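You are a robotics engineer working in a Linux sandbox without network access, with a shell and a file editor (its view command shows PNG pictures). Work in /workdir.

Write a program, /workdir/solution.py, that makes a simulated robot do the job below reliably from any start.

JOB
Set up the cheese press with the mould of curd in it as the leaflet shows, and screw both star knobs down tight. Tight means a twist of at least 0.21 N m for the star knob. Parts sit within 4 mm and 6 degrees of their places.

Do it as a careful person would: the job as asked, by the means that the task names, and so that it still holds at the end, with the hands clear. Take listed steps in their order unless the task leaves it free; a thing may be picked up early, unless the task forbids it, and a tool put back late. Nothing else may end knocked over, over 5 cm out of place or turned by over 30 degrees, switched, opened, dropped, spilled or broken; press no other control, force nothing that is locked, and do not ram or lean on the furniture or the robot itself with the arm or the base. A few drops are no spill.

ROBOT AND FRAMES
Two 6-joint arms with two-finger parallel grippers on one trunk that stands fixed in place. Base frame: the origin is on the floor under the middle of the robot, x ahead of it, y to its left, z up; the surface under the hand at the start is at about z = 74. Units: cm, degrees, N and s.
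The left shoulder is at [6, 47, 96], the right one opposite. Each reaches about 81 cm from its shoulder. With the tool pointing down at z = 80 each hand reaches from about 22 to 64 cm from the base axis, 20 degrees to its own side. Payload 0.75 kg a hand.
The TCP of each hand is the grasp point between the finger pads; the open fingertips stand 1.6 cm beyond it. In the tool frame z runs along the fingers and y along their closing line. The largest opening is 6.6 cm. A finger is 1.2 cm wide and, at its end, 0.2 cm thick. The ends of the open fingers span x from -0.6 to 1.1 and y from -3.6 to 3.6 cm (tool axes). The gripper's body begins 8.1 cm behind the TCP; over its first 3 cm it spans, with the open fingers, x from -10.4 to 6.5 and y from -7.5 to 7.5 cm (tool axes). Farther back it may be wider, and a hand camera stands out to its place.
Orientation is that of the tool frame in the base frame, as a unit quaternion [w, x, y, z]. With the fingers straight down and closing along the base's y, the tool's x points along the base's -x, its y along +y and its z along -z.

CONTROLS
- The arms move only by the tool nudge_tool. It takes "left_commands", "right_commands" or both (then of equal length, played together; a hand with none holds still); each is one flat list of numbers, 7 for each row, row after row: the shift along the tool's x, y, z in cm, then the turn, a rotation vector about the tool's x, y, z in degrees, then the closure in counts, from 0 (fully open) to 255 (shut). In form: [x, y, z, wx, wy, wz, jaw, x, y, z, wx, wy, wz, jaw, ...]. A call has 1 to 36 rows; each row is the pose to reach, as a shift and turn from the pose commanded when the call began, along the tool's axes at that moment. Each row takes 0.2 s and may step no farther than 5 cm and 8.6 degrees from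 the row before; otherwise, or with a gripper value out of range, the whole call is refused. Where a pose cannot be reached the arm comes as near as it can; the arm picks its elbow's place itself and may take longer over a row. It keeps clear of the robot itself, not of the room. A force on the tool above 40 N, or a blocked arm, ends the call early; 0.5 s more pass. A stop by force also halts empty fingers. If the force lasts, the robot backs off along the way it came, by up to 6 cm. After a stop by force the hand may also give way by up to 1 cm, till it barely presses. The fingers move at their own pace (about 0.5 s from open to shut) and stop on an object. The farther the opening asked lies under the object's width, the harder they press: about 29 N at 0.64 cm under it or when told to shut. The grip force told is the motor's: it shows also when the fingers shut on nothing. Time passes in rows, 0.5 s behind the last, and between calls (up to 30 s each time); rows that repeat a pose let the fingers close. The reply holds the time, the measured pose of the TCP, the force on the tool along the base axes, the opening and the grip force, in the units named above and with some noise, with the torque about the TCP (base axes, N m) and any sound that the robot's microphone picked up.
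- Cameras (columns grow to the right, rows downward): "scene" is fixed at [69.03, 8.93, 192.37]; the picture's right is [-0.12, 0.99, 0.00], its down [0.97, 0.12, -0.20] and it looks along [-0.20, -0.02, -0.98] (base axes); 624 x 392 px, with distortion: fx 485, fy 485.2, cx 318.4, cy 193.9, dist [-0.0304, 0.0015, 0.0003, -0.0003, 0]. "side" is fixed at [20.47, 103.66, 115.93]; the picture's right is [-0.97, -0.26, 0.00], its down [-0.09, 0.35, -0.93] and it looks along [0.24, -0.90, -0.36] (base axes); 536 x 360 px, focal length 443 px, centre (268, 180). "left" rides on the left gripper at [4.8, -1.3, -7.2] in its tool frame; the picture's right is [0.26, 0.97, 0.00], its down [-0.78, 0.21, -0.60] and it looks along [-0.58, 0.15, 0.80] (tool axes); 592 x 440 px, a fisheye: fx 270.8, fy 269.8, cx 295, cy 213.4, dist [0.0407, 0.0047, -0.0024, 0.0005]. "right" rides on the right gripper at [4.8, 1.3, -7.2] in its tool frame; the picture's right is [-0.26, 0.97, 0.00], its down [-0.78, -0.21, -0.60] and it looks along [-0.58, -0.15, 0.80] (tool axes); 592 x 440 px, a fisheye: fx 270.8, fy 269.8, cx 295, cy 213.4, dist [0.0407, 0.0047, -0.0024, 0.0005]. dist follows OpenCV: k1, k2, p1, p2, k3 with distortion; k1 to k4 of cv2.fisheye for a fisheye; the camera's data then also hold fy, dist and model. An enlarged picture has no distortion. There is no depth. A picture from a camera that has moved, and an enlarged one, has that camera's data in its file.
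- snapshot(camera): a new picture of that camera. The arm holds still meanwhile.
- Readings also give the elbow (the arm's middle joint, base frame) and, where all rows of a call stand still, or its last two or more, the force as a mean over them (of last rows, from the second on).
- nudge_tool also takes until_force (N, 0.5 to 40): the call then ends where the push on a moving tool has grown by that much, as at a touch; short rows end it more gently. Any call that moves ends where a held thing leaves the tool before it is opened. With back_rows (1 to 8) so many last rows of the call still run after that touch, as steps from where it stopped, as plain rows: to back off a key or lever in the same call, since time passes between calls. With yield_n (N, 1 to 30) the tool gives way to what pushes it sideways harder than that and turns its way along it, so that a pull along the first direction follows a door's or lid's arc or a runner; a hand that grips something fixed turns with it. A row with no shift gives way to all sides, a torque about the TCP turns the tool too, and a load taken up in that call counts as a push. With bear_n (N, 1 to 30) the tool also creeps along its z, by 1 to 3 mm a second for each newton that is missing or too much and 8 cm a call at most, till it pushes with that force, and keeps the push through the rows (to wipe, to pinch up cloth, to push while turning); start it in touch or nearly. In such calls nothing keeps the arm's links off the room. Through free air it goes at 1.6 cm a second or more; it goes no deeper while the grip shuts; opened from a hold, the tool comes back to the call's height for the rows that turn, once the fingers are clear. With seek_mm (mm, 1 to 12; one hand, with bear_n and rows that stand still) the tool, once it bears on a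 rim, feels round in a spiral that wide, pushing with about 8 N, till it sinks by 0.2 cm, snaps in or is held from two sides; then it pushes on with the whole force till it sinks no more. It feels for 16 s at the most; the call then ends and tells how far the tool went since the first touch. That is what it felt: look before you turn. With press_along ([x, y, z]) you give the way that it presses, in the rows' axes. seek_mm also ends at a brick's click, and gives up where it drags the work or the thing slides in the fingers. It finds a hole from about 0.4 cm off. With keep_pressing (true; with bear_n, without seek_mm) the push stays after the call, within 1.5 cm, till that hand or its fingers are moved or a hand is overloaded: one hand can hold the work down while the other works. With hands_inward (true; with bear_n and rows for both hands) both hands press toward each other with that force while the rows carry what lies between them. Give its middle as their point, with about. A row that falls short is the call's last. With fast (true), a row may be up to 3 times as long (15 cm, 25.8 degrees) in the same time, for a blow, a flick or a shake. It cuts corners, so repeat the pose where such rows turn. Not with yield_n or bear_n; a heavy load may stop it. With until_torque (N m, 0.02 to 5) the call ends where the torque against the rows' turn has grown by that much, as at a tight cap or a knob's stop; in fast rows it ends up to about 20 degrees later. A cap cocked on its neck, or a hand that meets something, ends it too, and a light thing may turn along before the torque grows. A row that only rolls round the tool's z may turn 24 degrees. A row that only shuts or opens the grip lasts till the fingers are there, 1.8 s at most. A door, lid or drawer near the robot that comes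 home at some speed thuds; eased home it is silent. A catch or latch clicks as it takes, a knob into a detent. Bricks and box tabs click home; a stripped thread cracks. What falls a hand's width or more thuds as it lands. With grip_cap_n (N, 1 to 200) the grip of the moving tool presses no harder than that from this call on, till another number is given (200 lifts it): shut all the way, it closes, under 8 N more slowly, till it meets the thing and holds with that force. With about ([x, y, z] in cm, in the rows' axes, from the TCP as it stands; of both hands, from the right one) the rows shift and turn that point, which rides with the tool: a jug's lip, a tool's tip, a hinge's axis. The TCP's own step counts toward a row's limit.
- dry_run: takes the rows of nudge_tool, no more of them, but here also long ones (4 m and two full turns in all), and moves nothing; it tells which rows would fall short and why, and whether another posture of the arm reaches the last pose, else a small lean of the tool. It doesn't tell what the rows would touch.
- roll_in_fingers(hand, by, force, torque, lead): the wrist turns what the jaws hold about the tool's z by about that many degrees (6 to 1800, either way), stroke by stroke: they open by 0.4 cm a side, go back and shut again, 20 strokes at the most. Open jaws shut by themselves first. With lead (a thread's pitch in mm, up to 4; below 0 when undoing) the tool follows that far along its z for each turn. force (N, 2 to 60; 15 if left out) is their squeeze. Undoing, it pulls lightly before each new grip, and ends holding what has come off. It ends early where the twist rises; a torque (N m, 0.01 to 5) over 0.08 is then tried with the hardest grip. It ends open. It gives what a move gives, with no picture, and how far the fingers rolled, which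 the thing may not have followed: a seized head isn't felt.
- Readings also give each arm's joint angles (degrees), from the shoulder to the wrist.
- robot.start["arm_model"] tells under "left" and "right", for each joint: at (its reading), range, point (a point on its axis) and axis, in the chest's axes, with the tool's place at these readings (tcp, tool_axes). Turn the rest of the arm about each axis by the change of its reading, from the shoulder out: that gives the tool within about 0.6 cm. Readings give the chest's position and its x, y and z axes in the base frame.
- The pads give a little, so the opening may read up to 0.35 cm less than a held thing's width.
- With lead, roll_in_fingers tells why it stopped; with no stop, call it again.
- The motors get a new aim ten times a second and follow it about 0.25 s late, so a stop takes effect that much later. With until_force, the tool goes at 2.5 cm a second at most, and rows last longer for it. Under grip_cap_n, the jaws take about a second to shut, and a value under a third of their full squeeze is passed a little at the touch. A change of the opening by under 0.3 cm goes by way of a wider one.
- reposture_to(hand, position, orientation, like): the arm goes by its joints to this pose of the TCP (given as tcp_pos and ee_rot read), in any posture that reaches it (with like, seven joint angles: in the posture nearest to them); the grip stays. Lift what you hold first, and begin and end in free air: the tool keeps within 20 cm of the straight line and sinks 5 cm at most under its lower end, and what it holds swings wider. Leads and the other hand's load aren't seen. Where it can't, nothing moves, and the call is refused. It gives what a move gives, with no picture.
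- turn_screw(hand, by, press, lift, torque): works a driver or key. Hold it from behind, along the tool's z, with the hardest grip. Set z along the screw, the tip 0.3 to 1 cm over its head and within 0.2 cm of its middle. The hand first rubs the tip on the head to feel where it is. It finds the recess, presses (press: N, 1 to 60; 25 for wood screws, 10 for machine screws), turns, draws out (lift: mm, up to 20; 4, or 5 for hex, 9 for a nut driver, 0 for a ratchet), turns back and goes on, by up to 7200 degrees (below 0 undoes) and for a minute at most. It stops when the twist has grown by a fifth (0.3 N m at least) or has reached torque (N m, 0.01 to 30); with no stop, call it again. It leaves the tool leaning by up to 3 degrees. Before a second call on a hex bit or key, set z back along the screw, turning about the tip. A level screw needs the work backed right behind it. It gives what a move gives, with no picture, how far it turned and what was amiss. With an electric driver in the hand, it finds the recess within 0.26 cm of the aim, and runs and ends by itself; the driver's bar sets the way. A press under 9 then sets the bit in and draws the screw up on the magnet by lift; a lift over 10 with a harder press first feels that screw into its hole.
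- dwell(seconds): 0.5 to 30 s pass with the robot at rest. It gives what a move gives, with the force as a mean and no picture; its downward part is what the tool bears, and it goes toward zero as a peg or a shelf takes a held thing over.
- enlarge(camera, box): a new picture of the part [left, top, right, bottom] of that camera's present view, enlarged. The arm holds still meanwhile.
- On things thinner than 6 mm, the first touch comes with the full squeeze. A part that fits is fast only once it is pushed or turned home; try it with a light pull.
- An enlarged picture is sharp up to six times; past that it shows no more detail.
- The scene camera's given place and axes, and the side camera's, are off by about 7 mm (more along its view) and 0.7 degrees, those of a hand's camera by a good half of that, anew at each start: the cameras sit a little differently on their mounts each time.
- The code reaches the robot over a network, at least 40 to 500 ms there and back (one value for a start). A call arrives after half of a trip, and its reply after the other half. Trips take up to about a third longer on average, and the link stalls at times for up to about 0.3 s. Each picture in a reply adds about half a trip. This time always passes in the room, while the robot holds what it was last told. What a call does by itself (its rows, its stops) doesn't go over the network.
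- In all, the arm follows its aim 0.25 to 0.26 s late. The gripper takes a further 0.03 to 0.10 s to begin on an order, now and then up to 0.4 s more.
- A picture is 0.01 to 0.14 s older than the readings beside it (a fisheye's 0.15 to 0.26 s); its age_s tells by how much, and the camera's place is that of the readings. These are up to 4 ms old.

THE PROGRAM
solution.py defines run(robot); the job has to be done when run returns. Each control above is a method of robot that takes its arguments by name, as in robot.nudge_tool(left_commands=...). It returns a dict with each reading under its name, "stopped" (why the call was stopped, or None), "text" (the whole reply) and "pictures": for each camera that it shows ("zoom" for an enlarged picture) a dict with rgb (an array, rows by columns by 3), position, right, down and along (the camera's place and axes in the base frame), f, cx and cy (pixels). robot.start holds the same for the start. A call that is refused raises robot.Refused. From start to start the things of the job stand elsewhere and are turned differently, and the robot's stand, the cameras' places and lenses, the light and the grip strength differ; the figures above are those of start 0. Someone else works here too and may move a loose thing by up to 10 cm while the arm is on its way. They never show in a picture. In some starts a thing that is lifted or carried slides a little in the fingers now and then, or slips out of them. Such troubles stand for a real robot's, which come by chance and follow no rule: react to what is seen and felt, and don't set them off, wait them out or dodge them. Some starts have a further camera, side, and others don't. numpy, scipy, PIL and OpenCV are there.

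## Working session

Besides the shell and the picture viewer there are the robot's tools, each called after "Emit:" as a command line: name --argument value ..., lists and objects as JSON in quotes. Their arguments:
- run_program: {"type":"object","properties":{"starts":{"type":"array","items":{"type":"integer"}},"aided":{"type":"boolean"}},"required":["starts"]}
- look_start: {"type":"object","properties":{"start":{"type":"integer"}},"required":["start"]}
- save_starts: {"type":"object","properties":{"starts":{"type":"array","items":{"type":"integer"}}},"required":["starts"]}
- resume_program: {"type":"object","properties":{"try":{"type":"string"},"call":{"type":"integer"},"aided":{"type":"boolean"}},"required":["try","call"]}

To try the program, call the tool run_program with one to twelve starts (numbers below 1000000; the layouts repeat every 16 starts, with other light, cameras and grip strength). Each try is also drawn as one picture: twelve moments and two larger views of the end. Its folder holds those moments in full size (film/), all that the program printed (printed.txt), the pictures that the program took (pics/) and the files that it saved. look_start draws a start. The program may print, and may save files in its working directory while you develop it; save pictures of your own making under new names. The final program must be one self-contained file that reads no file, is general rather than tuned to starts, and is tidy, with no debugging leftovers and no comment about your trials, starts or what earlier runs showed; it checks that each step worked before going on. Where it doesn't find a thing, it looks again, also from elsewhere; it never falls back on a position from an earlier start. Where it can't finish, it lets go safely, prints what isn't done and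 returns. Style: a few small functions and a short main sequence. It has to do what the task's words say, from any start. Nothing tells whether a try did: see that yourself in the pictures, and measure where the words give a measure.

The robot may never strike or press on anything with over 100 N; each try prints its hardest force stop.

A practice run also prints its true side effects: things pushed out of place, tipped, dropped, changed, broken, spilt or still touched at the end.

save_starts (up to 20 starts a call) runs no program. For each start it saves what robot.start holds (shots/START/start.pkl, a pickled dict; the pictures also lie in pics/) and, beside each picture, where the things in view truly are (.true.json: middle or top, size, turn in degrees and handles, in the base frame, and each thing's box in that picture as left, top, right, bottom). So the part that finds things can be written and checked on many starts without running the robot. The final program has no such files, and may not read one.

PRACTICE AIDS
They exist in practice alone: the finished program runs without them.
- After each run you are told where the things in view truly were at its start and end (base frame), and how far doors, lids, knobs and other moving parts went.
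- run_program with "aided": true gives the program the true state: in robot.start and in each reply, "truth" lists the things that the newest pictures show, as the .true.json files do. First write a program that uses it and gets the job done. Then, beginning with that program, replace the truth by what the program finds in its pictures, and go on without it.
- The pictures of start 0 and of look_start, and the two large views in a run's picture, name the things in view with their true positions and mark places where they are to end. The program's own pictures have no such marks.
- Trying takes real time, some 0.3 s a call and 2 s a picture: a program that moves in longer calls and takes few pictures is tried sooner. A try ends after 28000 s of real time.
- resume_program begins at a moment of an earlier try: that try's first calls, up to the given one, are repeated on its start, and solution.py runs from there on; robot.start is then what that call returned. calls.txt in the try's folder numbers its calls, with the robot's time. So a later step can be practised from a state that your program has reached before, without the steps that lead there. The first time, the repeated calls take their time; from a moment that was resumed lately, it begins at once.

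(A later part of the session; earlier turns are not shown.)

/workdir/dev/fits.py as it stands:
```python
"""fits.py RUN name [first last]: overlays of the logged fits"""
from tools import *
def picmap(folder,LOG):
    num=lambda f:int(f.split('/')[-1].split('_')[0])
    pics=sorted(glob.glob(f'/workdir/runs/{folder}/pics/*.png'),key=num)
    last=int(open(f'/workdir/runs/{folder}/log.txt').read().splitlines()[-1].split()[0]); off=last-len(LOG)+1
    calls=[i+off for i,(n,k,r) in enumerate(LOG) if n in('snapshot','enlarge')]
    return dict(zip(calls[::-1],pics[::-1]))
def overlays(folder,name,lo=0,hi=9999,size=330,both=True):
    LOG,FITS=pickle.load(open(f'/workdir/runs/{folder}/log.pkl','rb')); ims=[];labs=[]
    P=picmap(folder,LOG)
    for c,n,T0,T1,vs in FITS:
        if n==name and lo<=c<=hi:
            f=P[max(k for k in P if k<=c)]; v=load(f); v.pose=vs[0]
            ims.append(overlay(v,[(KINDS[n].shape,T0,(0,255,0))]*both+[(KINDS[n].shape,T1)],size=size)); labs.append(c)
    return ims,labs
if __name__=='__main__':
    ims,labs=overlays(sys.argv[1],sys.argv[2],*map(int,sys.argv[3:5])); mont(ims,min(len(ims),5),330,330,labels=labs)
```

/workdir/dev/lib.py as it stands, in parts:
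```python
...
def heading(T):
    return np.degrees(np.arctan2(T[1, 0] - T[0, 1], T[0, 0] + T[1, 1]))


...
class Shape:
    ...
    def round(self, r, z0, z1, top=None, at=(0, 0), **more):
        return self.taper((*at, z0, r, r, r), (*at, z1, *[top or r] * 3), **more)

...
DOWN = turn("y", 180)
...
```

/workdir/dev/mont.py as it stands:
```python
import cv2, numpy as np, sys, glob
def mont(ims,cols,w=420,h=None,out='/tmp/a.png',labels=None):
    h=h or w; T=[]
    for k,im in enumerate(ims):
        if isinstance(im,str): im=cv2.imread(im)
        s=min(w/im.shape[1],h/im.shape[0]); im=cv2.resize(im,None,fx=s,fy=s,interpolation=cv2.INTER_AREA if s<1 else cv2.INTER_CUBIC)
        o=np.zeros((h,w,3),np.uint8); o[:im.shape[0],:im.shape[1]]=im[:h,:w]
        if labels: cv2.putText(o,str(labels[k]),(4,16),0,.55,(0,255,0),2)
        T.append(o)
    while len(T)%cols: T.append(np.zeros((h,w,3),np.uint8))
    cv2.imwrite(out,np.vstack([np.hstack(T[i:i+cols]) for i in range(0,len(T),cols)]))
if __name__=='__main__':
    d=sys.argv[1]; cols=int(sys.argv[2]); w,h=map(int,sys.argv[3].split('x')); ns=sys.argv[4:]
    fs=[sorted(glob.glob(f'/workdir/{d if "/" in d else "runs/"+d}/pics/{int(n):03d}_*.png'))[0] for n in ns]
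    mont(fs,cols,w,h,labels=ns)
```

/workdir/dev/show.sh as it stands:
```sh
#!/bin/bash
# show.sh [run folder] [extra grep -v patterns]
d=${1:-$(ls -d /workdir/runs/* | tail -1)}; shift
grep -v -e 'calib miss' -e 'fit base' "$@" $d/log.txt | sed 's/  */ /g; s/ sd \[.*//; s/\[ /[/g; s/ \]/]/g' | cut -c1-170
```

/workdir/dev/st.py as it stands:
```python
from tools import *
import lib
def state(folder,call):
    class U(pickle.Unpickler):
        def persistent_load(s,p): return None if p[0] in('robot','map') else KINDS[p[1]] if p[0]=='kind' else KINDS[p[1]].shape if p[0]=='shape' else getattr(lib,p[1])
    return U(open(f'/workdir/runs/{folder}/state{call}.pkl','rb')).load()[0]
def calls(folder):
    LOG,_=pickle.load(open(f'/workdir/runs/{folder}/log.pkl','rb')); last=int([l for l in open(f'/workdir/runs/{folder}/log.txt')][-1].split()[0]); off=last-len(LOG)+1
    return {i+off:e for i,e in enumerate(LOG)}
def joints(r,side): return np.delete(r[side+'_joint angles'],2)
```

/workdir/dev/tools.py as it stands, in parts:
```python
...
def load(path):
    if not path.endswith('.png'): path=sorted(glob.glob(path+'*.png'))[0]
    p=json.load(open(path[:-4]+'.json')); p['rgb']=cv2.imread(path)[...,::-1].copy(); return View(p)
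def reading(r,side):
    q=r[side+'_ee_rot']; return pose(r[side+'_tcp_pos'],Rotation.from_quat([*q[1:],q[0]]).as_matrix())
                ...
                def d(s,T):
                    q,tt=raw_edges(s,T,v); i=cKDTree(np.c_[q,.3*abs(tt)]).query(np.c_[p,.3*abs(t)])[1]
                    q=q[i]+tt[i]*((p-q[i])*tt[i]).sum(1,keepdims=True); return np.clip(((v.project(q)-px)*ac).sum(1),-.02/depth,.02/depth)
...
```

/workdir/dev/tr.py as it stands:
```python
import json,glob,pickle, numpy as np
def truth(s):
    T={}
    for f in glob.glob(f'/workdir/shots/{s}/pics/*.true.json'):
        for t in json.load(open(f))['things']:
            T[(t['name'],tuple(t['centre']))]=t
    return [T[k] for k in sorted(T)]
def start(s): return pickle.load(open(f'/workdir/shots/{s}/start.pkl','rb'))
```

```bash
cd /workdir; for s in 5 8 4; do echo == $s; dev/show.sh runs/020_start$s -e jaw -e settled -e 'fit ' -e survey -e moved -e TRUTH -e PUT -e STROKE -e '^ *File' -e '^ *[~^]' | cut -c1-100 | awk '/CHECKPOINT/{next} {print}' | head -75 | sed 's/grip \[.*//' | paste -sd'|' | cut -c1-2600; done
```

```text
== 5
 33 PLAN whey pan [44.36 8.94 74.] left lean 0.0 cost 0.59 | 54 LOWER True [0.08 -0.05 -0.25] elbow 72.8 F 10.1| 56 PLAN whey pan [31. 4. 74.] right lean 0.0 cost 0.83 | 82 LOWER True [0.12 -0.06 0.24] elbow 66.5 F 16.0| 86 PLAN draining grid [61.72 20.13 74.] left lean 30.0 cost 41.28 |122 LOWER True [0.1 -0.21 0.18] elbow 42.0 F 10.8|126 PLAN mould [47.88 -28.89 74.] right lean 0.0 cost 0.63 |149 LOWER True [0.14 -0. -0.06] elbow 82.9 F 11.9|153 PLAN follower [40.42 -39.75 74.] right lean 0.0 cost 1.42 |165 STOPPED nudge_tool stopped in row 1 (right hand): the held thing left the tool; the commanded po|166 TROUBLE the follower is not in the fingers|174 PLAN follower [40.5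 -39.8 74.] right lean 0.0 cost 1.41 |202 LOWER True [0.11 0.06 -0.] elbow 69.2 F 6.2|206 PLAN pressing block [35.3 -28.95 74.] right lean 0.0 cost 1.37 |234 LOWER True [0.13 0.11 -0.21] elbow 64.9 F 13.4|239 PLAN cross bar [39.87 30.22 74.] left lean 0.0 cost 1.32 |267 LOWER True [-0.02 -0.11 0.14] elbow 66.4 F 18.2|269 PLAN cross bar [31. 4. 74.] right lean 0.0 cost 0.89 |286 STOPPED nudge_tool stopped in row 8 (right hand): the held thing left the tool; the commanded po|286 TROUBLE the arm met something on its way|294 PLAN cross bar [30.55 2.49 74.] right lean 0.0 cost 0.71 |315 LOWER False [-0.03 -0.05 6.92] elbow 49.1 F 9.6|325 LOWER False [-0.12 -0.1 6.93] elbow 48.9 F 9.3|337 LOWER False [-0.1 0.25 6.94] elbow 46.8 F 3.5|353 LOWER True [0.13 0.17 0.12] elbow 60.0 F 12.4|357 PLAN spring [70.49 -43.8 74.] right lean 25.0 cost 14.54 |393 LOWER True [0.1 0.37 0.14] elbow 111.6 F 9.5|398 PLAN spring [67.48 -24.96 74.] right lean 25.0 cost 15.05 |429 LOWER False [-0.1 -0.12 4.77] elbow 51.1 F 11.3|437 LOWER False [0.11 -0.11 4.78] elbow 45.0 F 2.7|448 LOWER False [-0.04 0.03 4.24] elbow 51.3 F 0.6|464 LOWER True [0.19 0.18 0.09] elbow 60.3 F 12.5|469 PLAN washer [52.78 -43.3 75.8] right lean 0.0 cost 1.1 |496 LOWER False [-0.01 0.03 0.91] elbow 85.1 F 1.9|503 LOWER False [-0.01 -0.03 1.17] elbow 79.1 F 1.8|511 LOWER True [0. 0.01 0.18] elbow 82.8 F 5.8|516 PLAN washer [57.72 -42.42 75.8] right lean 25.0 cost 13.91 |546 LOWER True [-0.11 -0.1 -0.01] elbow 55.9 F 3.0|551 PLAN star knob [70.27 -49.53 74.] right lean 25.0 cost 14.38 |556 TROUBLE the star knob is not seen where it should be|563 PLAN star knob [70.27 -49.53 74.] right lean 25.0 cost 14.38 |590 LOWER True [-0.03 -0.15 0.27] elbow 102.3 F 6.3|592 PULL 98.9 -0.03 [9.1, 11.4, -17.2]|595 PLAN star knob [30.78 -45.98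 74.] right lean 25.0 cost 17.16 |600 TROUBLE the star knob is not seen where it should be|607 PLAN star knob [30.7
== 8
 33 PLAN whey pan [49.07 18.73 74.] left lean 0.0 cost 1.62 | 66 LOWER True [0.07 0.03 0.07] elbow 48.3 F 6.5| 70 PLAN draining grid [65.59 13.36 74.] left lean 30.0 cost 40.24 |102 LOWER True [0.09 -0.18 0.15] elbow 74.0 F 5.6|106 PLAN mould [50.52 -29.41 74.] right lean 0.0 cost 0.97 |137 locate failed False|137 locate failed True|149 LOWER True [0. -0. -0.01] elbow 57.7 F 11.5|153 PLAN follower [40.47 -52.62 74.] right lean 5.0 cost 4.71 |171 LOWER True [0.04 0.14 0.06] elbow 46.6 F 15.7|175 PLAN pressing block [66.86 -23.55 74.] right lean 30.0 cost 16.96 |199 LOWER True [0.24 0.1 0.07] elbow 77.8 F 6.7|203 PLAN cross bar [63.06 40.82 74.] left lean 20.0 cost 14.78 |235 LOWER True [0.09 -0.08 0.13] elbow 61.8 F 14.6|239 PLAN spring [59.22 -55.15 74.] right lean 0.0 cost 1.09 |270 LOWER True [0.19 0.12 -0.26] elbow 60.1 F 3.9|275 PLAN spring [59.75 -19.16 74.] right lean 40.0 cost 21.29 |312 LOWER True [0.08 0.12 -0.01] elbow 61.0 F 9.3|317 PLAN washer [61.21 -42.17 75.8] right lean 0.0 cost 0.92 |341 LOWER True [-0.02 -0.01 -0.28] elbow 55.7 F 2.1|346 PLAN washer [66.2 -42.17 75.8] right lean 40.0 cost 21.64 |367 locate failed False|367 locate failed True|372 LOWER True [-0.03 0.08 -0.3] elbow 56.8 F 1.3|377 PLAN star knob [40.88 -28.72 74.] right lean 0.0 cost 1.45 |382 TROUBLE the star knob is not seen where it should be|389 PLAN star knob [40.88 -28.71 74.] right lean 0.0 cost 1.45 |419 LOWER True [-0.01 -0.05 0.28] elbow 52.2 F 6.3|421 PULL 98.49 -0.0 [7.5, 6.5, -18.0]|424 PLAN star knob [60.35 -24.72 74.] right lean 40.0 cost 29.26 |429 TROUBLE the star knob is not seen where it should be|436 PLAN star knob [60.35 -24.72 74.] right lean 40.0 cost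 29.27 |441 TROUBLE the star knob is not seen where it should be|448 PLAN star knob [60.35 -24.71 74.] right lean 40.0 cost 30.24 |453 TROUBLE the star knob is not seen where it should be|460 PLAN star knob [60.35 -24.72 74.] right lean 40.0 cost 29.35 |465 TROUBLE the star knob is not seen where it should be|472 PLAN star knob [60.35 -24.72 74.] right lean 40.0 cost 29.28 |477 TROUBLE the star knob is not seen where it should be|484 PLAN star knob [60.35 -24.71 74.] right lean 40.0 cost 30.22 |489 TROUBLE the star knob is not seen where it should be|496 PLAN star knob [60.35 -24.72 74.] right lean 40.0 cost 29.28 |501 TROUBLE the star knob is not seen where it should be|508 PLAN star knob [60.35 -24.71 74.] right lean 40.0 cost 30.22 |513 TROUBLE the star knob is not seen where it should be|513 Traceback (most recent call last):| try: main(robot)| persist(room,assemble,name,seat,seats[-1]); checkpoint(r
== 4
 33 PLAN whey pan [46.56 16.6 74.] left lean 10.0 cost 6.89 | 59 LOWER True [0.09 0.07 -0.63] elbow 49.8 F 1.3| 63 PLAN whey pan [40.82 -10.41 77.46] right lean 0.0 cost 0.1 | 88 LOWER True [-0. 0.1 0.11] elbow 82.0 F 11.1| 92 PLAN draining grid [62.83 11.34 74.] left lean 45.0 cost 46.01 |119 LOWER True [0.06 -0.11 0.09] elbow 78.5 F 6.7|123 PLAN mould [48.11 -26.29 74.] right lean 0.0 cost 0.54 |150 LOWER True [0.05 -0. 0.06] elbow 84.9 F 11.2|154 PLAN follower [60.54 -58.97 74.] right lean 0.0 cost 1.26 |176 LOWER True [0.08 0.14 0.1] elbow 73.7 F 11.2|180 PLAN pressing block [62.83 -2.59 74.] right lean 55.0 cost 39.92 |209 LOWER True [0.11 0.13 0.04] elbow 97.0 F 5.2|213 PLAN cross bar [47.38 34.72 74.] left lean 0.0 cost 1.05 |237 LOWER True [0.03 -0.06 0.06] elbow 88.4 F 11.2|239 PLAN cross bar [35. 4. 74.] right lean 0.0 cost 0.91 |261 LOWER True [-0.04 0.06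 -0.2] elbow 81.1 F 10.3|265 PLAN spring [55.99 -24.92 74.] right lean 0.0 cost 1.04 |297 LOWER True [-0.03 -0.04 -0.43] elbow 87.7 F 3.5|302 PLAN spring [50.69 -45.06 74.] right lean 15.0 cost 9.12 |336 LOWER True [-0.12 0.05 -0.29] elbow 56.2 F 0.1|341 PLAN washer [60.89 -35.04 75.8] right lean 0.0 cost 1.28 |366 LOWER True [-0.06 0.05 -0.35] elbow 81.7 F 1.4|371 PLAN washer [65.92 -35.13 75.8] right lean 15.0 cost 8.69 |399 LOWER True [0.03 0.02 -0.2] elbow 53.9 F 2.9|404 PLAN star knob [38.74 -33.96 74.] right lean 0.0 cost 1.41 |425 LOWER True [-0.02 0.13 0.19] elbow 77.5 F 10.8|427 PULL 98.48 -0.0 [9.5, 11.9, -10.2]|430 PLAN star knob [73.22 -50.01 74.] right lean 35.0 cost 19.27 |455 LOWER True [-0.09 -0.02 0.11] elbow 57.1 F 3.9|457 PULL 98.54 0.01 [6.2, 3.7, -13.8]|624 STOPPED nudge_tool stopped in row 18 (right hand): the torque grew by the amount asked; the comm|680 STOPPED nudge_tool stopped in row 4 (right hand): the torque grew by the amount asked; the comma|705 Traceback (most recent call last):| try: main(robot)| tight=[screw(room,k,angle) for k in knobs]; [tell(Seat(k.pose)) for k in knobs]; checkpoint(room,'r| reach_around(arm, aim(spin))| raise Trouble("the fingers did not get around a part")|<run_path>.Trouble: the fingers did not get around a part||705 cpu 65.08 sim 1289.7
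```

```bash
cd /workdir; cat > dev/wall.py <<'E'
import pickle,sys,collections,numpy as np
for f in sys.argv[1:]:
    LOG,_=pickle.load(open(f'/workdir/runs/{f}/log.pkl','rb')); d=collections.defaultdict(list)
    for n,k,r in LOG[1:]: d[n].append(r['wall'])
    print(f,{n:(len(v),round(np.mean(v),2),round(sum(v))) for n,v in d.items()},'sim',round(max(r.get('time',0) for _,_,r in LOG)))
E
python3 dev/wall.py 020_start5 020_start8 020_start4 017_start5; dev/show.sh runs/020_start4 -e jaw -e settled -e 'fit ' -e survey -e PUT | sed -n '/^457/,$p' | cut -c1-150 | grep -v moved | head -70; python3 dev/fits.py 020_start8 'star knob' 378 445
```

```text
020_start5 {'reposture_to': (2, np.float64(1.08), 2), 'nudge_tool': (483, np.float64(1.87), 902), 'enlarge': (110, np.float64(1.34), 148), 'snapshot': (89, np.float64(1.83), 163)} sim 901
020_start8 {'reposture_to': (2, np.float64(1.06), 2), 'nudge_tool': (350, np.float64(2.0), 699), 'enlarge': (92, np.float64(1.44), 132), 'snapshot': (69, np.float64(1.84), 127)} sim 733
020_start4 {'reposture_to': (2, np.float64(0.99), 2), 'nudge_tool': (580, np.float64(3.16), 1831), 'enlarge': (44, np.float64(1.92), 84), 'snapshot': (79, np.float64(1.8), 142)} sim 1290
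017_start5 {'reposture_to': (2, np.float64(0.84), 2), 'nudge_tool': (492, np.float64(2.07), 1021), 'enlarge': (94, np.float64(1.44), 136), 'snapshot': (82, np.float64(1.66), 136)} sim 960
457 PULL 98.54 0.01 [6.2, 3.7, -13.8]
460 TRUTH [('spring', [50.9, -10.0, 93.3], 78.0, 0), ('washer', [51.0, -10.0, 95.1], -54.0, 0), ('knob', [50.9, -10.0, 97.2], 57.0, 0)]
460 CHECKPOINT 460 star knob
473 STROKE right 62 103.46 22.18 3.16 0.12 [0.11 -0.14 -0.16]
477 STROKE right 62 120.16 22.14 3.16 0.11 [0.14 -0.16 0.01]
481 STROKE right 62 119.78 22.1 3.15 0.08 [0.1 -0.15 0.09]
485 STROKE right 62 120.26 22.06 3.16 0.11 [0.16 -0.24 0.05]
489 STROKE right 62 120.27 22.02 3.18 0.08 [0.09 -0.2 0.02]
493 STROKE right 62 119.93 21.97 3.16 0.09 [0.08 -0.16 0.03]
497 STROKE right 62 120.02 21.93 3.13 0.11 [0.02 -0.14 0.04]
501 STROKE right 62 120.02 21.89 3.13 0.12 [0.07 -0.13 0.12]
505 STROKE right 62 120.07 21.85 3.14 0.1 [0.1 -0.2 0.02]
509 STROKE right 62 120.05 21.81 3.15 0.13 [0.02 -0.14 0.07]
513 STROKE right 62 119.66 21.77 3.13 0.12 [-0.03 -0.1 -0.08]
517 STROKE right 62 120.37 21.72 3.12 0.1 [0.08 -0.14 0.02]
535 STROKE right 92 179.41 22.29 3.14 0.03 [-0.04 -0.1 -0.19]
540 STROKE right 92 180.49 22.23 3.15 0.05 [-0.04 -0.03 0.14]
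545 STROKE right 92 179.8 22.17 3.16 0.04 [-0.07 -0.06 0.15]
550 STROKE right 92 179.77 22.1 3.17 0.06 [-0.03 -0.01 0.12]
555 STROKE right 92 180.33 22.04 3.17 0.08 [-0.06 -0.05 0.13]
560 STROKE right 92 179.9 21.98 3.15 0.01 [-0.05 -0.04 0.12]
565 STROKE right 92 179.98 21.92 3.17 0.05 [-0.07 0.01 0.17]
570 STROKE right 92 180.0 21.85 3.16 0.09 [-0.06 0.01 0.16]
572 TRUTH [('spring', [50.9, -10.0, 93.3], 78.0, 0), ('washer', [51.0, -10.0, 95.1], -54.0, 0), ('knob', [50.9, -10.1, 96.7], 64.0, 0)]
572 TRUTH [('spring', [31.0, -9.8, 93.3], 78.0, 0), ('washer', [30.9, -9.8, 95.1], -47.0, 0), ('knob', [30.9, -9.8, 96.7], -125.0, 0)]
572 CHECKPOINT 572 round
586 STROKE right 62 110.75 21.74 3.15 0.07 [0.14 -0.18 0.05]
590 STROKE right 62 120.37 21.7 3.15 0.07 [0.07 -0.21 -0.01]
594 STROKE right 62 120.07 21.66 3.15 0.09 [0.1 -0.22 0.05]
598 STROKE right 62 119.93 21.62 3.17 0.14 [0.13 -0.24 -0.05]
602 STROKE right 62 120.03 21.58 3.18 0.12 [0.06 -0.17 0.01]
606 STROKE right 62 119.78 21.53 3.17 0.13 [0.08 -0.14 -0.02]
620 STROKE right 92 177.52 21.8 3.15 0.07 [-0.13 -0.09 0.18]
624 STOPPED nudge_tool stopped in row 18 (right hand): the torque grew by the amount asked; the commanded pose is now the measured one
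624 STROKE right 92 74.32 21.74 3.15 -0.17 [0.05 -0.11 0.01]
626 TRUTH [('spring', [50.9, -10.0, 93.2], 77.0, 0), ('washer', [51.0, -10.0, 95.0], -56.0, 0), ('knob', [50.9, -10.1, 96.4], 70.0, 0)]
626 TRUTH [('spring', [31.0, -9.7, 93.4], 77.0, 0), ('washer', [31.0, -9.7, 95.2], -48.0, 0), ('knob', [30.9, -9.8, 96.6], -18.0, 0)]
626 CHECKPOINT 626 round
657 STROKE right 62 115.55 21.49 3.14 0.14 [0.2 -0.29 0.18]
669 STROKE right 62 120.3 21.45 3.15 0.14 [-0.31 0.16 0.38]
680 STOPPED nudge_tool stopped in row 4 (right hand): the torque grew by the amount asked; the commanded pose is now the measured one
680 STROKE right 62 4.33 21.41 3.17 -0.15 [-0.02 -0.15 0.22]
705 Traceback (most recent call last):
 File "solution.py", line 1611, in run
 try: main(robot)
 ~~~~^^^^^^^
 File "solution.py", line 1626, in main
 tight=[screw(room,k,angle) for k in knobs]; [tell(Seat(k.pose)) for k in knobs]; checkpoint(room,'round')
 ~~~~~^^^^^^^^^^^^^^
 File "solution.py", line 1500, in screw
 reach_around(arm, aim(spin))
 ~~~~~~~~~~~~^^^^^^^^^^^^^^^^
 File "solution.py", line 1371, in reach_around
 raise Trouble("the fingers did not get around a part")
<run_path>.Trouble: the fingers did not get around a part

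705 cpu 65.08 sim 1289.7
```

View /tmp/a.png

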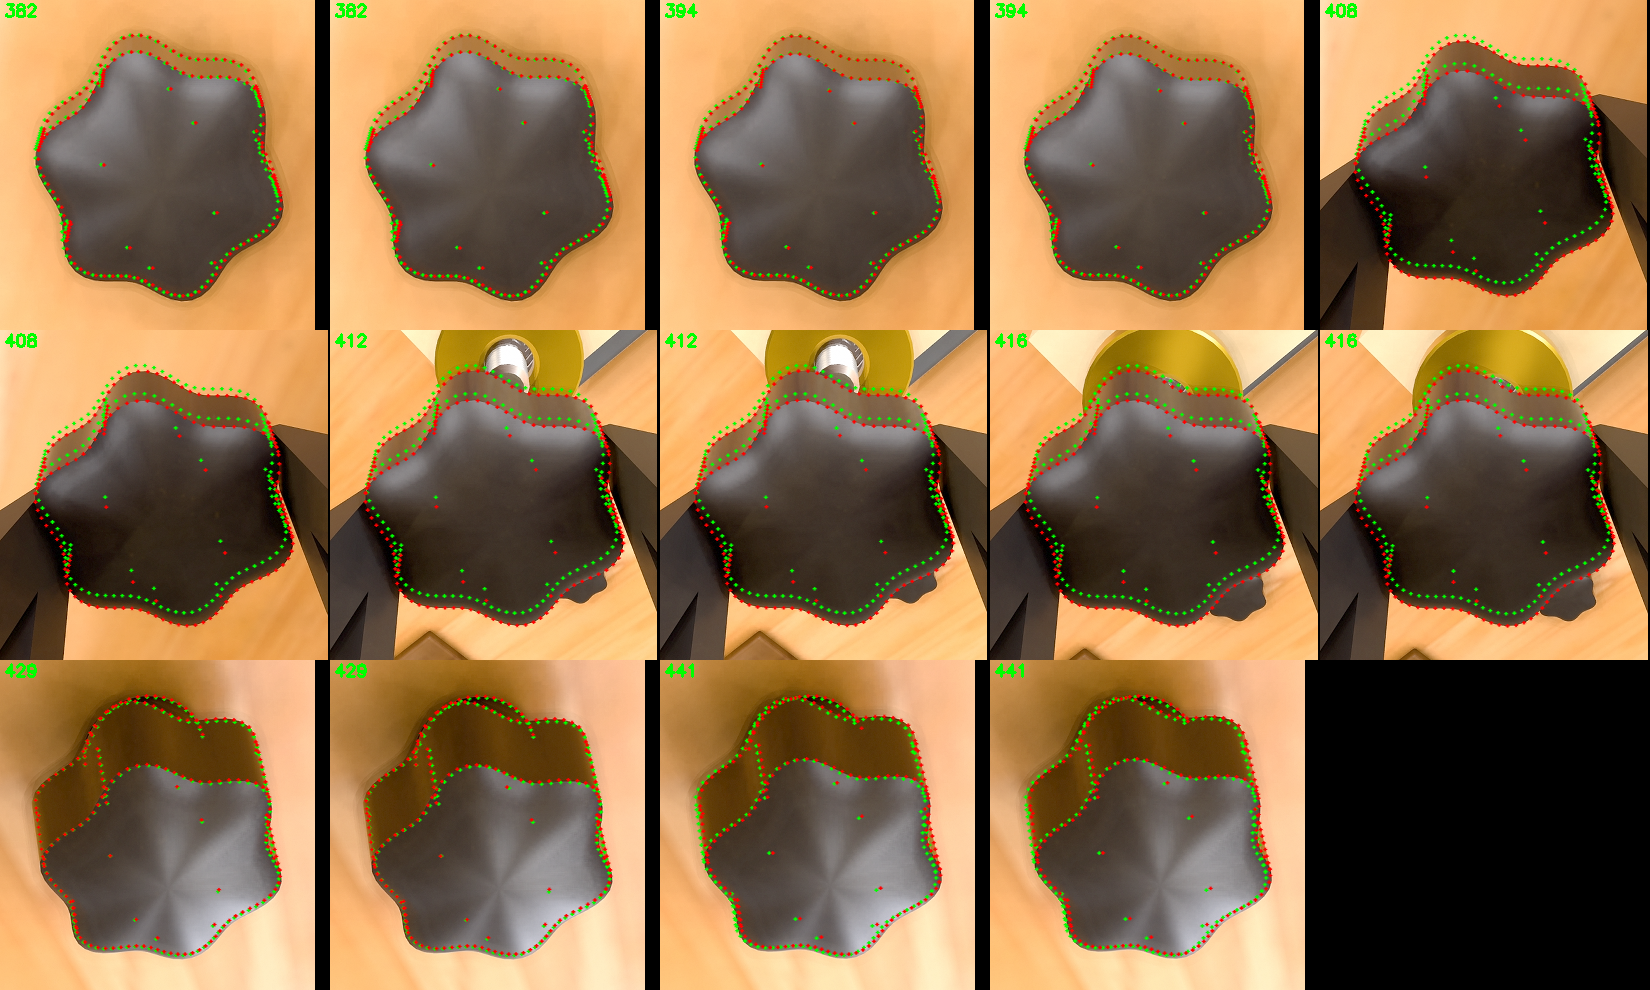

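```bash
cd /workdir; sed -n 50,80p dev/tools.py; cat > /tmp/r.py <<'E'
import sys; sys.path.insert(0,'/workdir/dev')
from st import *
C=calls('020_start4')
for c in list(range(618,628))+list(range(650,706)):
    n,k,r=C[c]
    if n!='nudge_tool': continue
    T=reading(r,'right'); print(c,len(k['right_commands'])//7,'%.1f'%r['time'],np.round(T[:3,3],2),'yaw %.1f'%heading(T@DOWN),'w',r['right_width'],'M',r['right_moment'],'F',r['right_contact_force'],'el',r['right_joint angles'][3])
E
python3 /tmp/r.py | sed 's/  */ /g'; dev/show.sh runs/020_start4 -e jaw -e survey -e PUT | sed -n '/^626/,/^656/p' | cut -c1-150
```

```text
                A.append(np.array([d(s,c['T'])/.004 for s in shs]).T)
                B.append(np.array([((v.project(carry(c['T0']@motion((c['u']+1e-3*e)@basis)@inv(c['T']),p))-px)*ac).sum(1)/1e-3 for e in np.eye(K)]).T); R.append(res); W.append(w)
            if not A: blocks.append(None); continue
            A,B,R,W=map(np.concatenate,(A,B,R,W)); C=inv(B.T@(B*W[:,None])+np.eye(K)); AB=A.T@(B*W[:,None]); gb=B.T@(W*R)-c['u']
            N+=A.T@(A*W[:,None])-AB@C@AB.T; g+=A.T@(W*R)-AB@C@gb; blocks.append((C,AB,gb))
        dx=np.linalg.solve(N,g); x=x+dx
        for c,b in zip(cases,blocks):
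            if b: c['u']=c['u']+b[0]@(b[2]-b[1].T@dx); c['T']=c['T0']@motion(c['u']@basis)
    print('match %.2f'%np.mean(ms),' '.join('%s=%.3f(%.3f)'%(n,v,s) for n,v,s in zip(names,x,np.sqrt(np.diag(inv(N))))))
    return dict(zip(names,x))

NAMES={'press base':'base','cheese mould':'mould','brass washer':'washer'}
def true_things(s):
    out=[]
    for t in truth(s):
        n=NAMES.get(t['name'],t['name'])
        if n in KINDS:
            T=shift(*t['centre'][:2],round(t['centre'][2]-t['size'][2]/2,1))@turn('z',t['yaw']); T[2,3]=74 if T[2,3]<74.2 else T[2,3]
            out.append(Thing(KINDS[n],T@turn('z',90)@shift(-9.65) if n=='leaflet' else T))
    return out
618 2 1117.7 [30.88 -9.82 98.43] yaw 87.4 w 3.15 M [-0.18, 0.06, -0.01] F [4.8, 5.0, -0.2] el 78.9
619 36 1126.7 [ 30.94 -10.27 98.38] yaw -69.4 w 3.15 M [-0.28, 0.3, 0.06] F [6.3, 9.7, 0.9] el 80.7
620 7 1128.6 [ 30.85 -10.26 98.37] yaw -90.2 w 3.15 M [-0.16, 0.22, 0.07] F [7.2, 10.7, 0.4] el 81.1
621 2 1129.8 [ 30.83 -10.28 98.41] yaw -90.2 w 4.66 M [0.12, -0.07, 0.0] F [4.1, 5.1, -0.1] el 81.2
622 29 1136.2 [30.77 -9.7 98.51] yaw 89.7 w 4.66 M [-0.06, 0.02, 0.01] F [4.1, 5.8, 0.7] el 79.1
623 2 1137.3 [30.82 -9.74 98.51] yaw 89.7 w 3.15 M [0.07, 0.07, -0.05] F [3.8, 6.4, 0.2] el 79.1
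624 36 1144.6 [31.12 -9.96 98.5 ] yaw 15.5 w 3.15 M [0.07, 0.08, -0.17] F [-0.3, -0.7, 0.2] el 79.1
625 2 1145.7 [31.12 -9.95 98.5 ] yaw 16.3 w 4.66 M [0.14, -0.05, -0.03] F [-0.5, -1.4, -1.2] el 79.0
626 4 1147.1 [ 31.18 -9.93 102.64] yaw 17.0 w 4.66 M [0.15, -0.09, 0.0] F [-0.6, -0.1, -3.5] el 73.3
627 2 1148.1 [ 31.17 -9.92 102.69] yaw 17.0 w 4.66 M [0.13, -0.08, -0.03] F [0.2, 0.6, -2.8] el 73.2
650 2 1183.5 [ 51.29 -10.57 97.49] yaw 102.0 w 4.66 M [0.0, 0.13, 0.07] F [8.6, 3.3, 2.4] el 42.7
651 6 1185.2 [ 51.29 -10.64 98.26] yaw 101.9 w 4.66 M [-0.02, 0.13, 0.04] F [11.5, 7.3, 2.0] el 43.0
652 6 1187.0 [ 51.29 -10.65 98.3 ] yaw 101.9 w 4.66 M [0.04, -0.05, -0.02] F [3.7, 1.7, -0.2] el 43.1
653 6 1188.7 [ 51.29 -10.68 98.39] yaw 101.9 w 4.66 M [0.03, -0.02, 0.0] F [3.9, 1.9, -0.9] el 43.1
654 6 1190.5 [ 51.31 -10.67 98.45] yaw 101.9 w 4.66 M [0.01, -0.02, -0.02] F [4.1, 2.1, 0.6] el 43.0
655 2 1191.5 [ 51.17 -10.75 98.47] yaw 101.9 w 4.66 M [-0.05, 0.09, 0.07] F [9.6, 5.3, 1.3] el 43.6
656 2 1192.6 [ 51.12 -10.76 98.46] yaw 101.8 w 3.14 M [0.27, -0.19, -0.11] F [-4.4, 0.1, -6.2] el 44.3
657 29 1201.8 [ 50.67 -10.43 97.75] yaw -13.8 w 3.14 M [0.34, -0.13, 0.14] F [-11.8, -13.0, -6.6] el 47.1
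658 2 1202.9 [ 50.96 -10.32 98.34] yaw -13.9 w 4.65 M [0.02, 0.04, -0.01] F [-4.3, -5.1, -3.1] el 46.2
659 20 1207.5 [ 51.32 -10.3 99.88] yaw 107.6 w 4.65 M [0.02, -0.12, -0.07] F [-10.9, -6.5, -3.8] el 36.0
660 6 1209.2 [ 51.4 -10.24 97.77] yaw 107.6 w 4.65 M [0.07, -0.15, -0.03] F [-12.2, -5.6, -3.0] el 35.7
661 6 1211.0 [ 51.42 -10.26 98.02] yaw 107.7 w 4.65 M [-0.08, 0.08, 0.0] F [6.0, 3.5, 0.5] el 35.3
662 6 1212.7 [ 51.47 -10.22 97.93] yaw 107.7 w 4.65 M [-0.11, 0.11, 0.04] F [11.2, 6.6, 2.0] el 35.6
663 6 1214.5 [ 51.44 -10.26 97.85] yaw 107.8 w 4.65 M [-0.05, 0.0, 0.0] F [4.9, 3.1, -0.6] el 35.9
664 6 1216.2 [ 51.45 -10.27 97.96] yaw 107.8 w 4.65 M [0.04, -0.14, -0.05] F [0.3, 0.1, -2.6] el 35.8
665 6 1218.0 [ 51.46 -10.27 98.06] yaw 107.8 w 4.65 M [0.02, -0.13, -0.09] F [0.9, -0.3, -2.5] el 35.7
666 6 1219.8 [ 51.46 -10.29 98.15] yaw 107.9 w 4.65 M [-0.01, -0.02, -0.01] F [4.3, 2.5, -0.6] el 35.7
667 6 1221.5 [ 51.45 -10.29 98.2 ] yaw 107.9 w 4.65 M [-0.03, -0.06, 0.01] F [4.0, 1.7, -0.5] el 35.7
668 2 1222.7 [ 51.14 -10.29 98.19] yaw 108.2 w 3.14 M [0.26, -0.03, 0.02] F [-11.2, -5.2, -3.5] el 35.6
669 31 1231.8 [ 51.18 -10.85 97.47] yaw -14.1 w 3.15 M [0.37, -0.2, 0.14] F [-7.0, -11.5, -9.8] el 47.5
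670 2 1232.8 [ 50.95 -10.26 98.26] yaw -13.9 w 4.67 M [0.13, -0.1, 0.04] F [-4.6, -5.3, -3.6] el 46.1
671 20 1237.3 [ 51.28 -10.36 99.88] yaw 107.4 w 4.67 M [0.07, -0.15, -0.05] F [-11.8, -6.3, -3.4] el 37.5
672 6 1239.1 [ 51.44 -10.4 98.4 ] yaw 107.4 w 4.67 M [0.1, -0.14, -0.01] F [-10.0, -5.2, -2.7] el 36.8
673 2 1240.0 [ 51.23 -10.57 96.7 ] yaw 106.1 w 4.67 M [-0.13, 0.13, 0.06] F [11.3, 6.0, 2.3] el 40.2
674 6 1241.8 [ 51.25 -10.68 97.9 ] yaw 106.1 w 4.67 M [-0.01, 0.04, 0.02] F [9.9, 5.3, 0.9] el 40.2
675 6 1243.6 [ 51.22 -10.65 98.12] yaw 106.2 w 4.67 M [-0.09, 0.07, 0.05] F [11.4, 6.1, 2.2] el 40.3
676 6 1245.3 [ 51.24 -10.67 98.2 ] yaw 106.2 w 4.67 M [0.0, -0.11, -0.04] F [3.6, 2.3, -1.5] el 40.3
677 6 1247.1 [ 51.24 -10.67 98.25] yaw 106.2 w 4.67 M [0.02, -0.09, -0.06] F [3.4, 1.0, -0.5] el 40.3
678 6 1248.8 [ 51.24 -10.67 98.3 ] yaw 106.2 w 4.67 M [-0.02, -0.1, -0.04] F [3.7, 2.8, -1.0] el 40.2
679 2 1250.0 [ 51.2 -10.68 98.31] yaw 106.2 w 3.14 M [0.09, 0.11, -0.03] F [6.4, 4.0, 0.7] el 40.3
680 30 1251.3 [ 51.15 -10.56 98.3 ] yaw 101.7 w 3.17 M [0.22, -0.19, -0.15] F [-8.1, -2.5, -2.4] el 43.8
681 2 1252.4 [ 51.11 -10.54 98.34] yaw 102.3 w 4.66 M [-0.03, -0.03, 0.02] F [4.1, 2.8, 1.6] el 43.8
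682 4 1253.8 [ 51.01 -10.61 102.5 ] yaw 103.3 w 4.66 M [0.06, -0.1, -0.05] F [-9.5, -5.6, -3.7] el 35.7
683 2 1254.8 [ 51.02 -10.61 102.53] yaw 103.5 w 4.66 M [0.05, -0.13, -0.07] F [-8.2, -4.4, -3.6] el 35.6
684 9 1257.2 [ 30.92 -10.16 102.53] yaw 76.0 w 4.66 M [-0.14, 0.13, 0.0] F [5.1, 5.4, 1.6] el 75.1
685 2 1258.2 [ 30.9 -10.17 102.52] yaw 76.0 w 4.66 M [-0.11, 0.11, 0.01] F [5.4, 6.6, 2.4] el 75.1
688 3 1260.1 [ 31.12 -10.4 101.75] yaw 74.7 w 4.66 M [-0.14, 0.08, -0.02] F [1.2, 1.7, 2.6] el 76.6
689 6 1261.9 [ 31.12 -10.41 101.71] yaw 74.5 w 4.66 M [-0.07, 0.06, 0.03] F [1.5, 0.9, 2.5] el 76.7
690 6 1263.6 [ 31.13 -10.41 101.68] yaw 74.5 w 4.66 M [-0.1, 0.02, 0.04] F [1.0, 1.0, 1.1] el 76.7
691 6 1265.4 [ 31.13 -10.42 101.65] yaw 74.5 w 4.66 M [-0.05, 0.04, 0.04] F [0.0, 0.9, 1.2] el 76.8
692 6 1267.1 [ 31.13 -10.43 101.64] yaw 74.5 w 4.66 M [-0.03, 0.0, 0.01] F [0.8, 0.1, 0.6] el 76.8
693 6 1268.9 [ 31.15 -10.45 101.62] yaw 74.4 w 4.66 M [-0.02, 0.02, -0.02] F [0.6, 1.6, 1.6] el 76.8
694 6 1270.6 [ 31.15 -10.46 101.62] yaw 74.4 w 4.66 M [0.08, 0.02, 0.02] F [-0.3, -0.2, 0.1] el 76.8
695 6 1272.4 [ 31.15 -10.46 101.61] yaw 74.4 w 4.66 M [0.02, -0.01, 0.05] F [-0.7, -0.1, -0.5] el 76.8
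696 6 1274.2 [ 31.16 -10.47 101.61] yaw 74.4 w 4.66 M [0.02, -0.03, 0.01] F [-0.6, 0.1, 0.1] el 76.8
697 5 1275.7 [ 31.11 -10.27 99.77] yaw 74.5 w 4.66 M [-0.11, 0.05, 0.02] F [1.0, 0.5, 3.2] el 79.8
698 6 1277.5 [ 31.09 -10.27 99.72] yaw 74.5 w 4.66 M [-0.09, -0.01, 0.02] F [0.1, 0.7, 1.7] el 79.8
699 6 1279.2 [ 31.09 -10.28 99.69] yaw 74.5 w 4.66 M [-0.07, -0.02, 0.03] F [-0.3, -1.4, 1.6] el 79.9
700 6 1281.0 [ 31.07 -10.28 99.65] yaw 74.5 w 4.66 M [-0.03, -0.02, -0.01] F [-0.1, 0.1, 1.4] el 79.9
701 6 1282.7 [ 31.04 -10.3 99.62] yaw 74.5 w 4.66 M [-0.03, -0.03, -0.02] F [-0.8, -1.2, 0.8] el 80.0
702 6 1284.5 [ 31.03 -10.3 99.6 ] yaw 74.5 w 4.66 M [-0.01, -0.05, -0.02] F [-1.2, -1.3, 0.5] el 80.0
703 6 1286.2 [ 31.03 -10.3 99.58] yaw 74.5 w 4.66 M [0.06, -0.09, 0.0] F [-1.6, -1.2, 0.3] el 80.0
704 6 1288.0 [ 31.02 -10.29 99.57] yaw 74.5 w 4.66 M [0.08, -0.06, 0.04] F [-1.5, -2.5, -0.9] el 79.9
705 6 1289.7 [ 31.02 -10.27 99.57] yaw 74.5 w 4.66 M [0.05, -0.06, 0.03] F [-1.4, -1.0, -0.7] el 79.9
626 moved [-0. -0.05 -1.07 -0.99 0.7 -0.33] F [-0.6, -0.1, -3.5]
626 TRUTH [('spring', [50.9, -10.0, 93.2], 77.0, 0), ('washer', [51.0, -10.0, 95.0], -56.0, 0), ('knob', [50.9, -10.1, 96.4], 70.0, 0)]
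626 TRUTH [('spring', [31.0, -9.7, 93.4], 77.0, 0), ('washer', [31.0, -9.7, 95.2], -48.0, 0), ('knob', [30.9, -9.8, 96.6], -18.0, 0)]
626 CHECKPOINT 626 round
631 fit star knob match 0.7 n 169 moved [-0.04 -0.06 -0.02 0. 0. -3.74]
631 fit star knob match 0.84 n 170 moved [-0.05 -0.07 -0. 0. 0. -3.94]
632 moved [-0.22 -0.21 -1.1 -0.98 0.84 -0.83] F [9.7, 5.0, 2.2]
640 settled [-0.32 -0.26 0.51 -0.12 -0.61 -0.9]
641 moved [-0.09 -0.34 -1.11 -0.89 0.9 -1.42] F [12.4, 7.6, 3.2]
647 settled [-0.07 -0.03 0.03 -0.25 0.42 -0.27]
655 settled [0. 0.04 0.23 0.26 -0.38 -0.15]
657 STROKE right 62 115.55 21.49 3.14 0.14 [0.2 -0.29 0.18]
667 settled [-0.28 -0.43 0.51 -0.27 -0.49 -1.5]
669 STROKE right 62 120.3 21.45 3.15 0.14 [-0.31 0.16 0.38]
678 settled [-0.13 -0.02 0.23 -0.14 -0.08 -0.17]
680 STOPPED nudge_tool stopped in row 4 (right hand): the torque grew by the amount asked; the commanded pose is now the measured one
680 STROKE right 62 4.33 21.41 3.17 -0.15 [-0.02 -0.15 0.22]
682 moved [0.13 -0. -1.11 -0.86 1.23 -0.54] F [-9.5, -5.6, -3.7]
687 fit star knob match 0.84 n 171 moved [-0.04 -0. 0.02 0. 0. -0.98]
687 fit star knob match 0.87 n 171 moved [-0.04 -0. 0.02 0. 0. -1.03]
688 moved [-0.09 0.37 -1.04 -1.12 1.47 -0.34] F [1.2, 1.7, 2.6]
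696 settled [-0.07 0.4 -0.93 -1.04 1.41 -0.04]
697 moved [-0. 0.22 -1.34 -1.29 1.57 -0.28] F [1.0, 0.5, 3.2]
705 settled [0.01 0.25 -1.13 -1.05 1.4 -0.18]
705 Traceback (most recent call last):
 File "solution.py", line 1611, in run
 try: main(robot)
 ~~~~^^^^^^^
 File "solution.py", line 1626, in main
 tight=[screw(room,k,angle) for k in knobs]; [tell(Seat(k.pose)) for k in knobs]; checkpoint(room,'round')
 ~~~~~^^^^^^^^^^^^^^
 File "solution.py", line 1500, in screw
 reach_around(arm, aim(spin))
 ~~~~~~~~~~~~^^^^^^^^^^^^^^^^
 File "solution.py", line 1371, in reach_around
 raise Trouble("the fingers did not get around a part")
<run_path>.Trouble: the fingers did not get around a part

705 cpu 65.08 sim 1289.7
```

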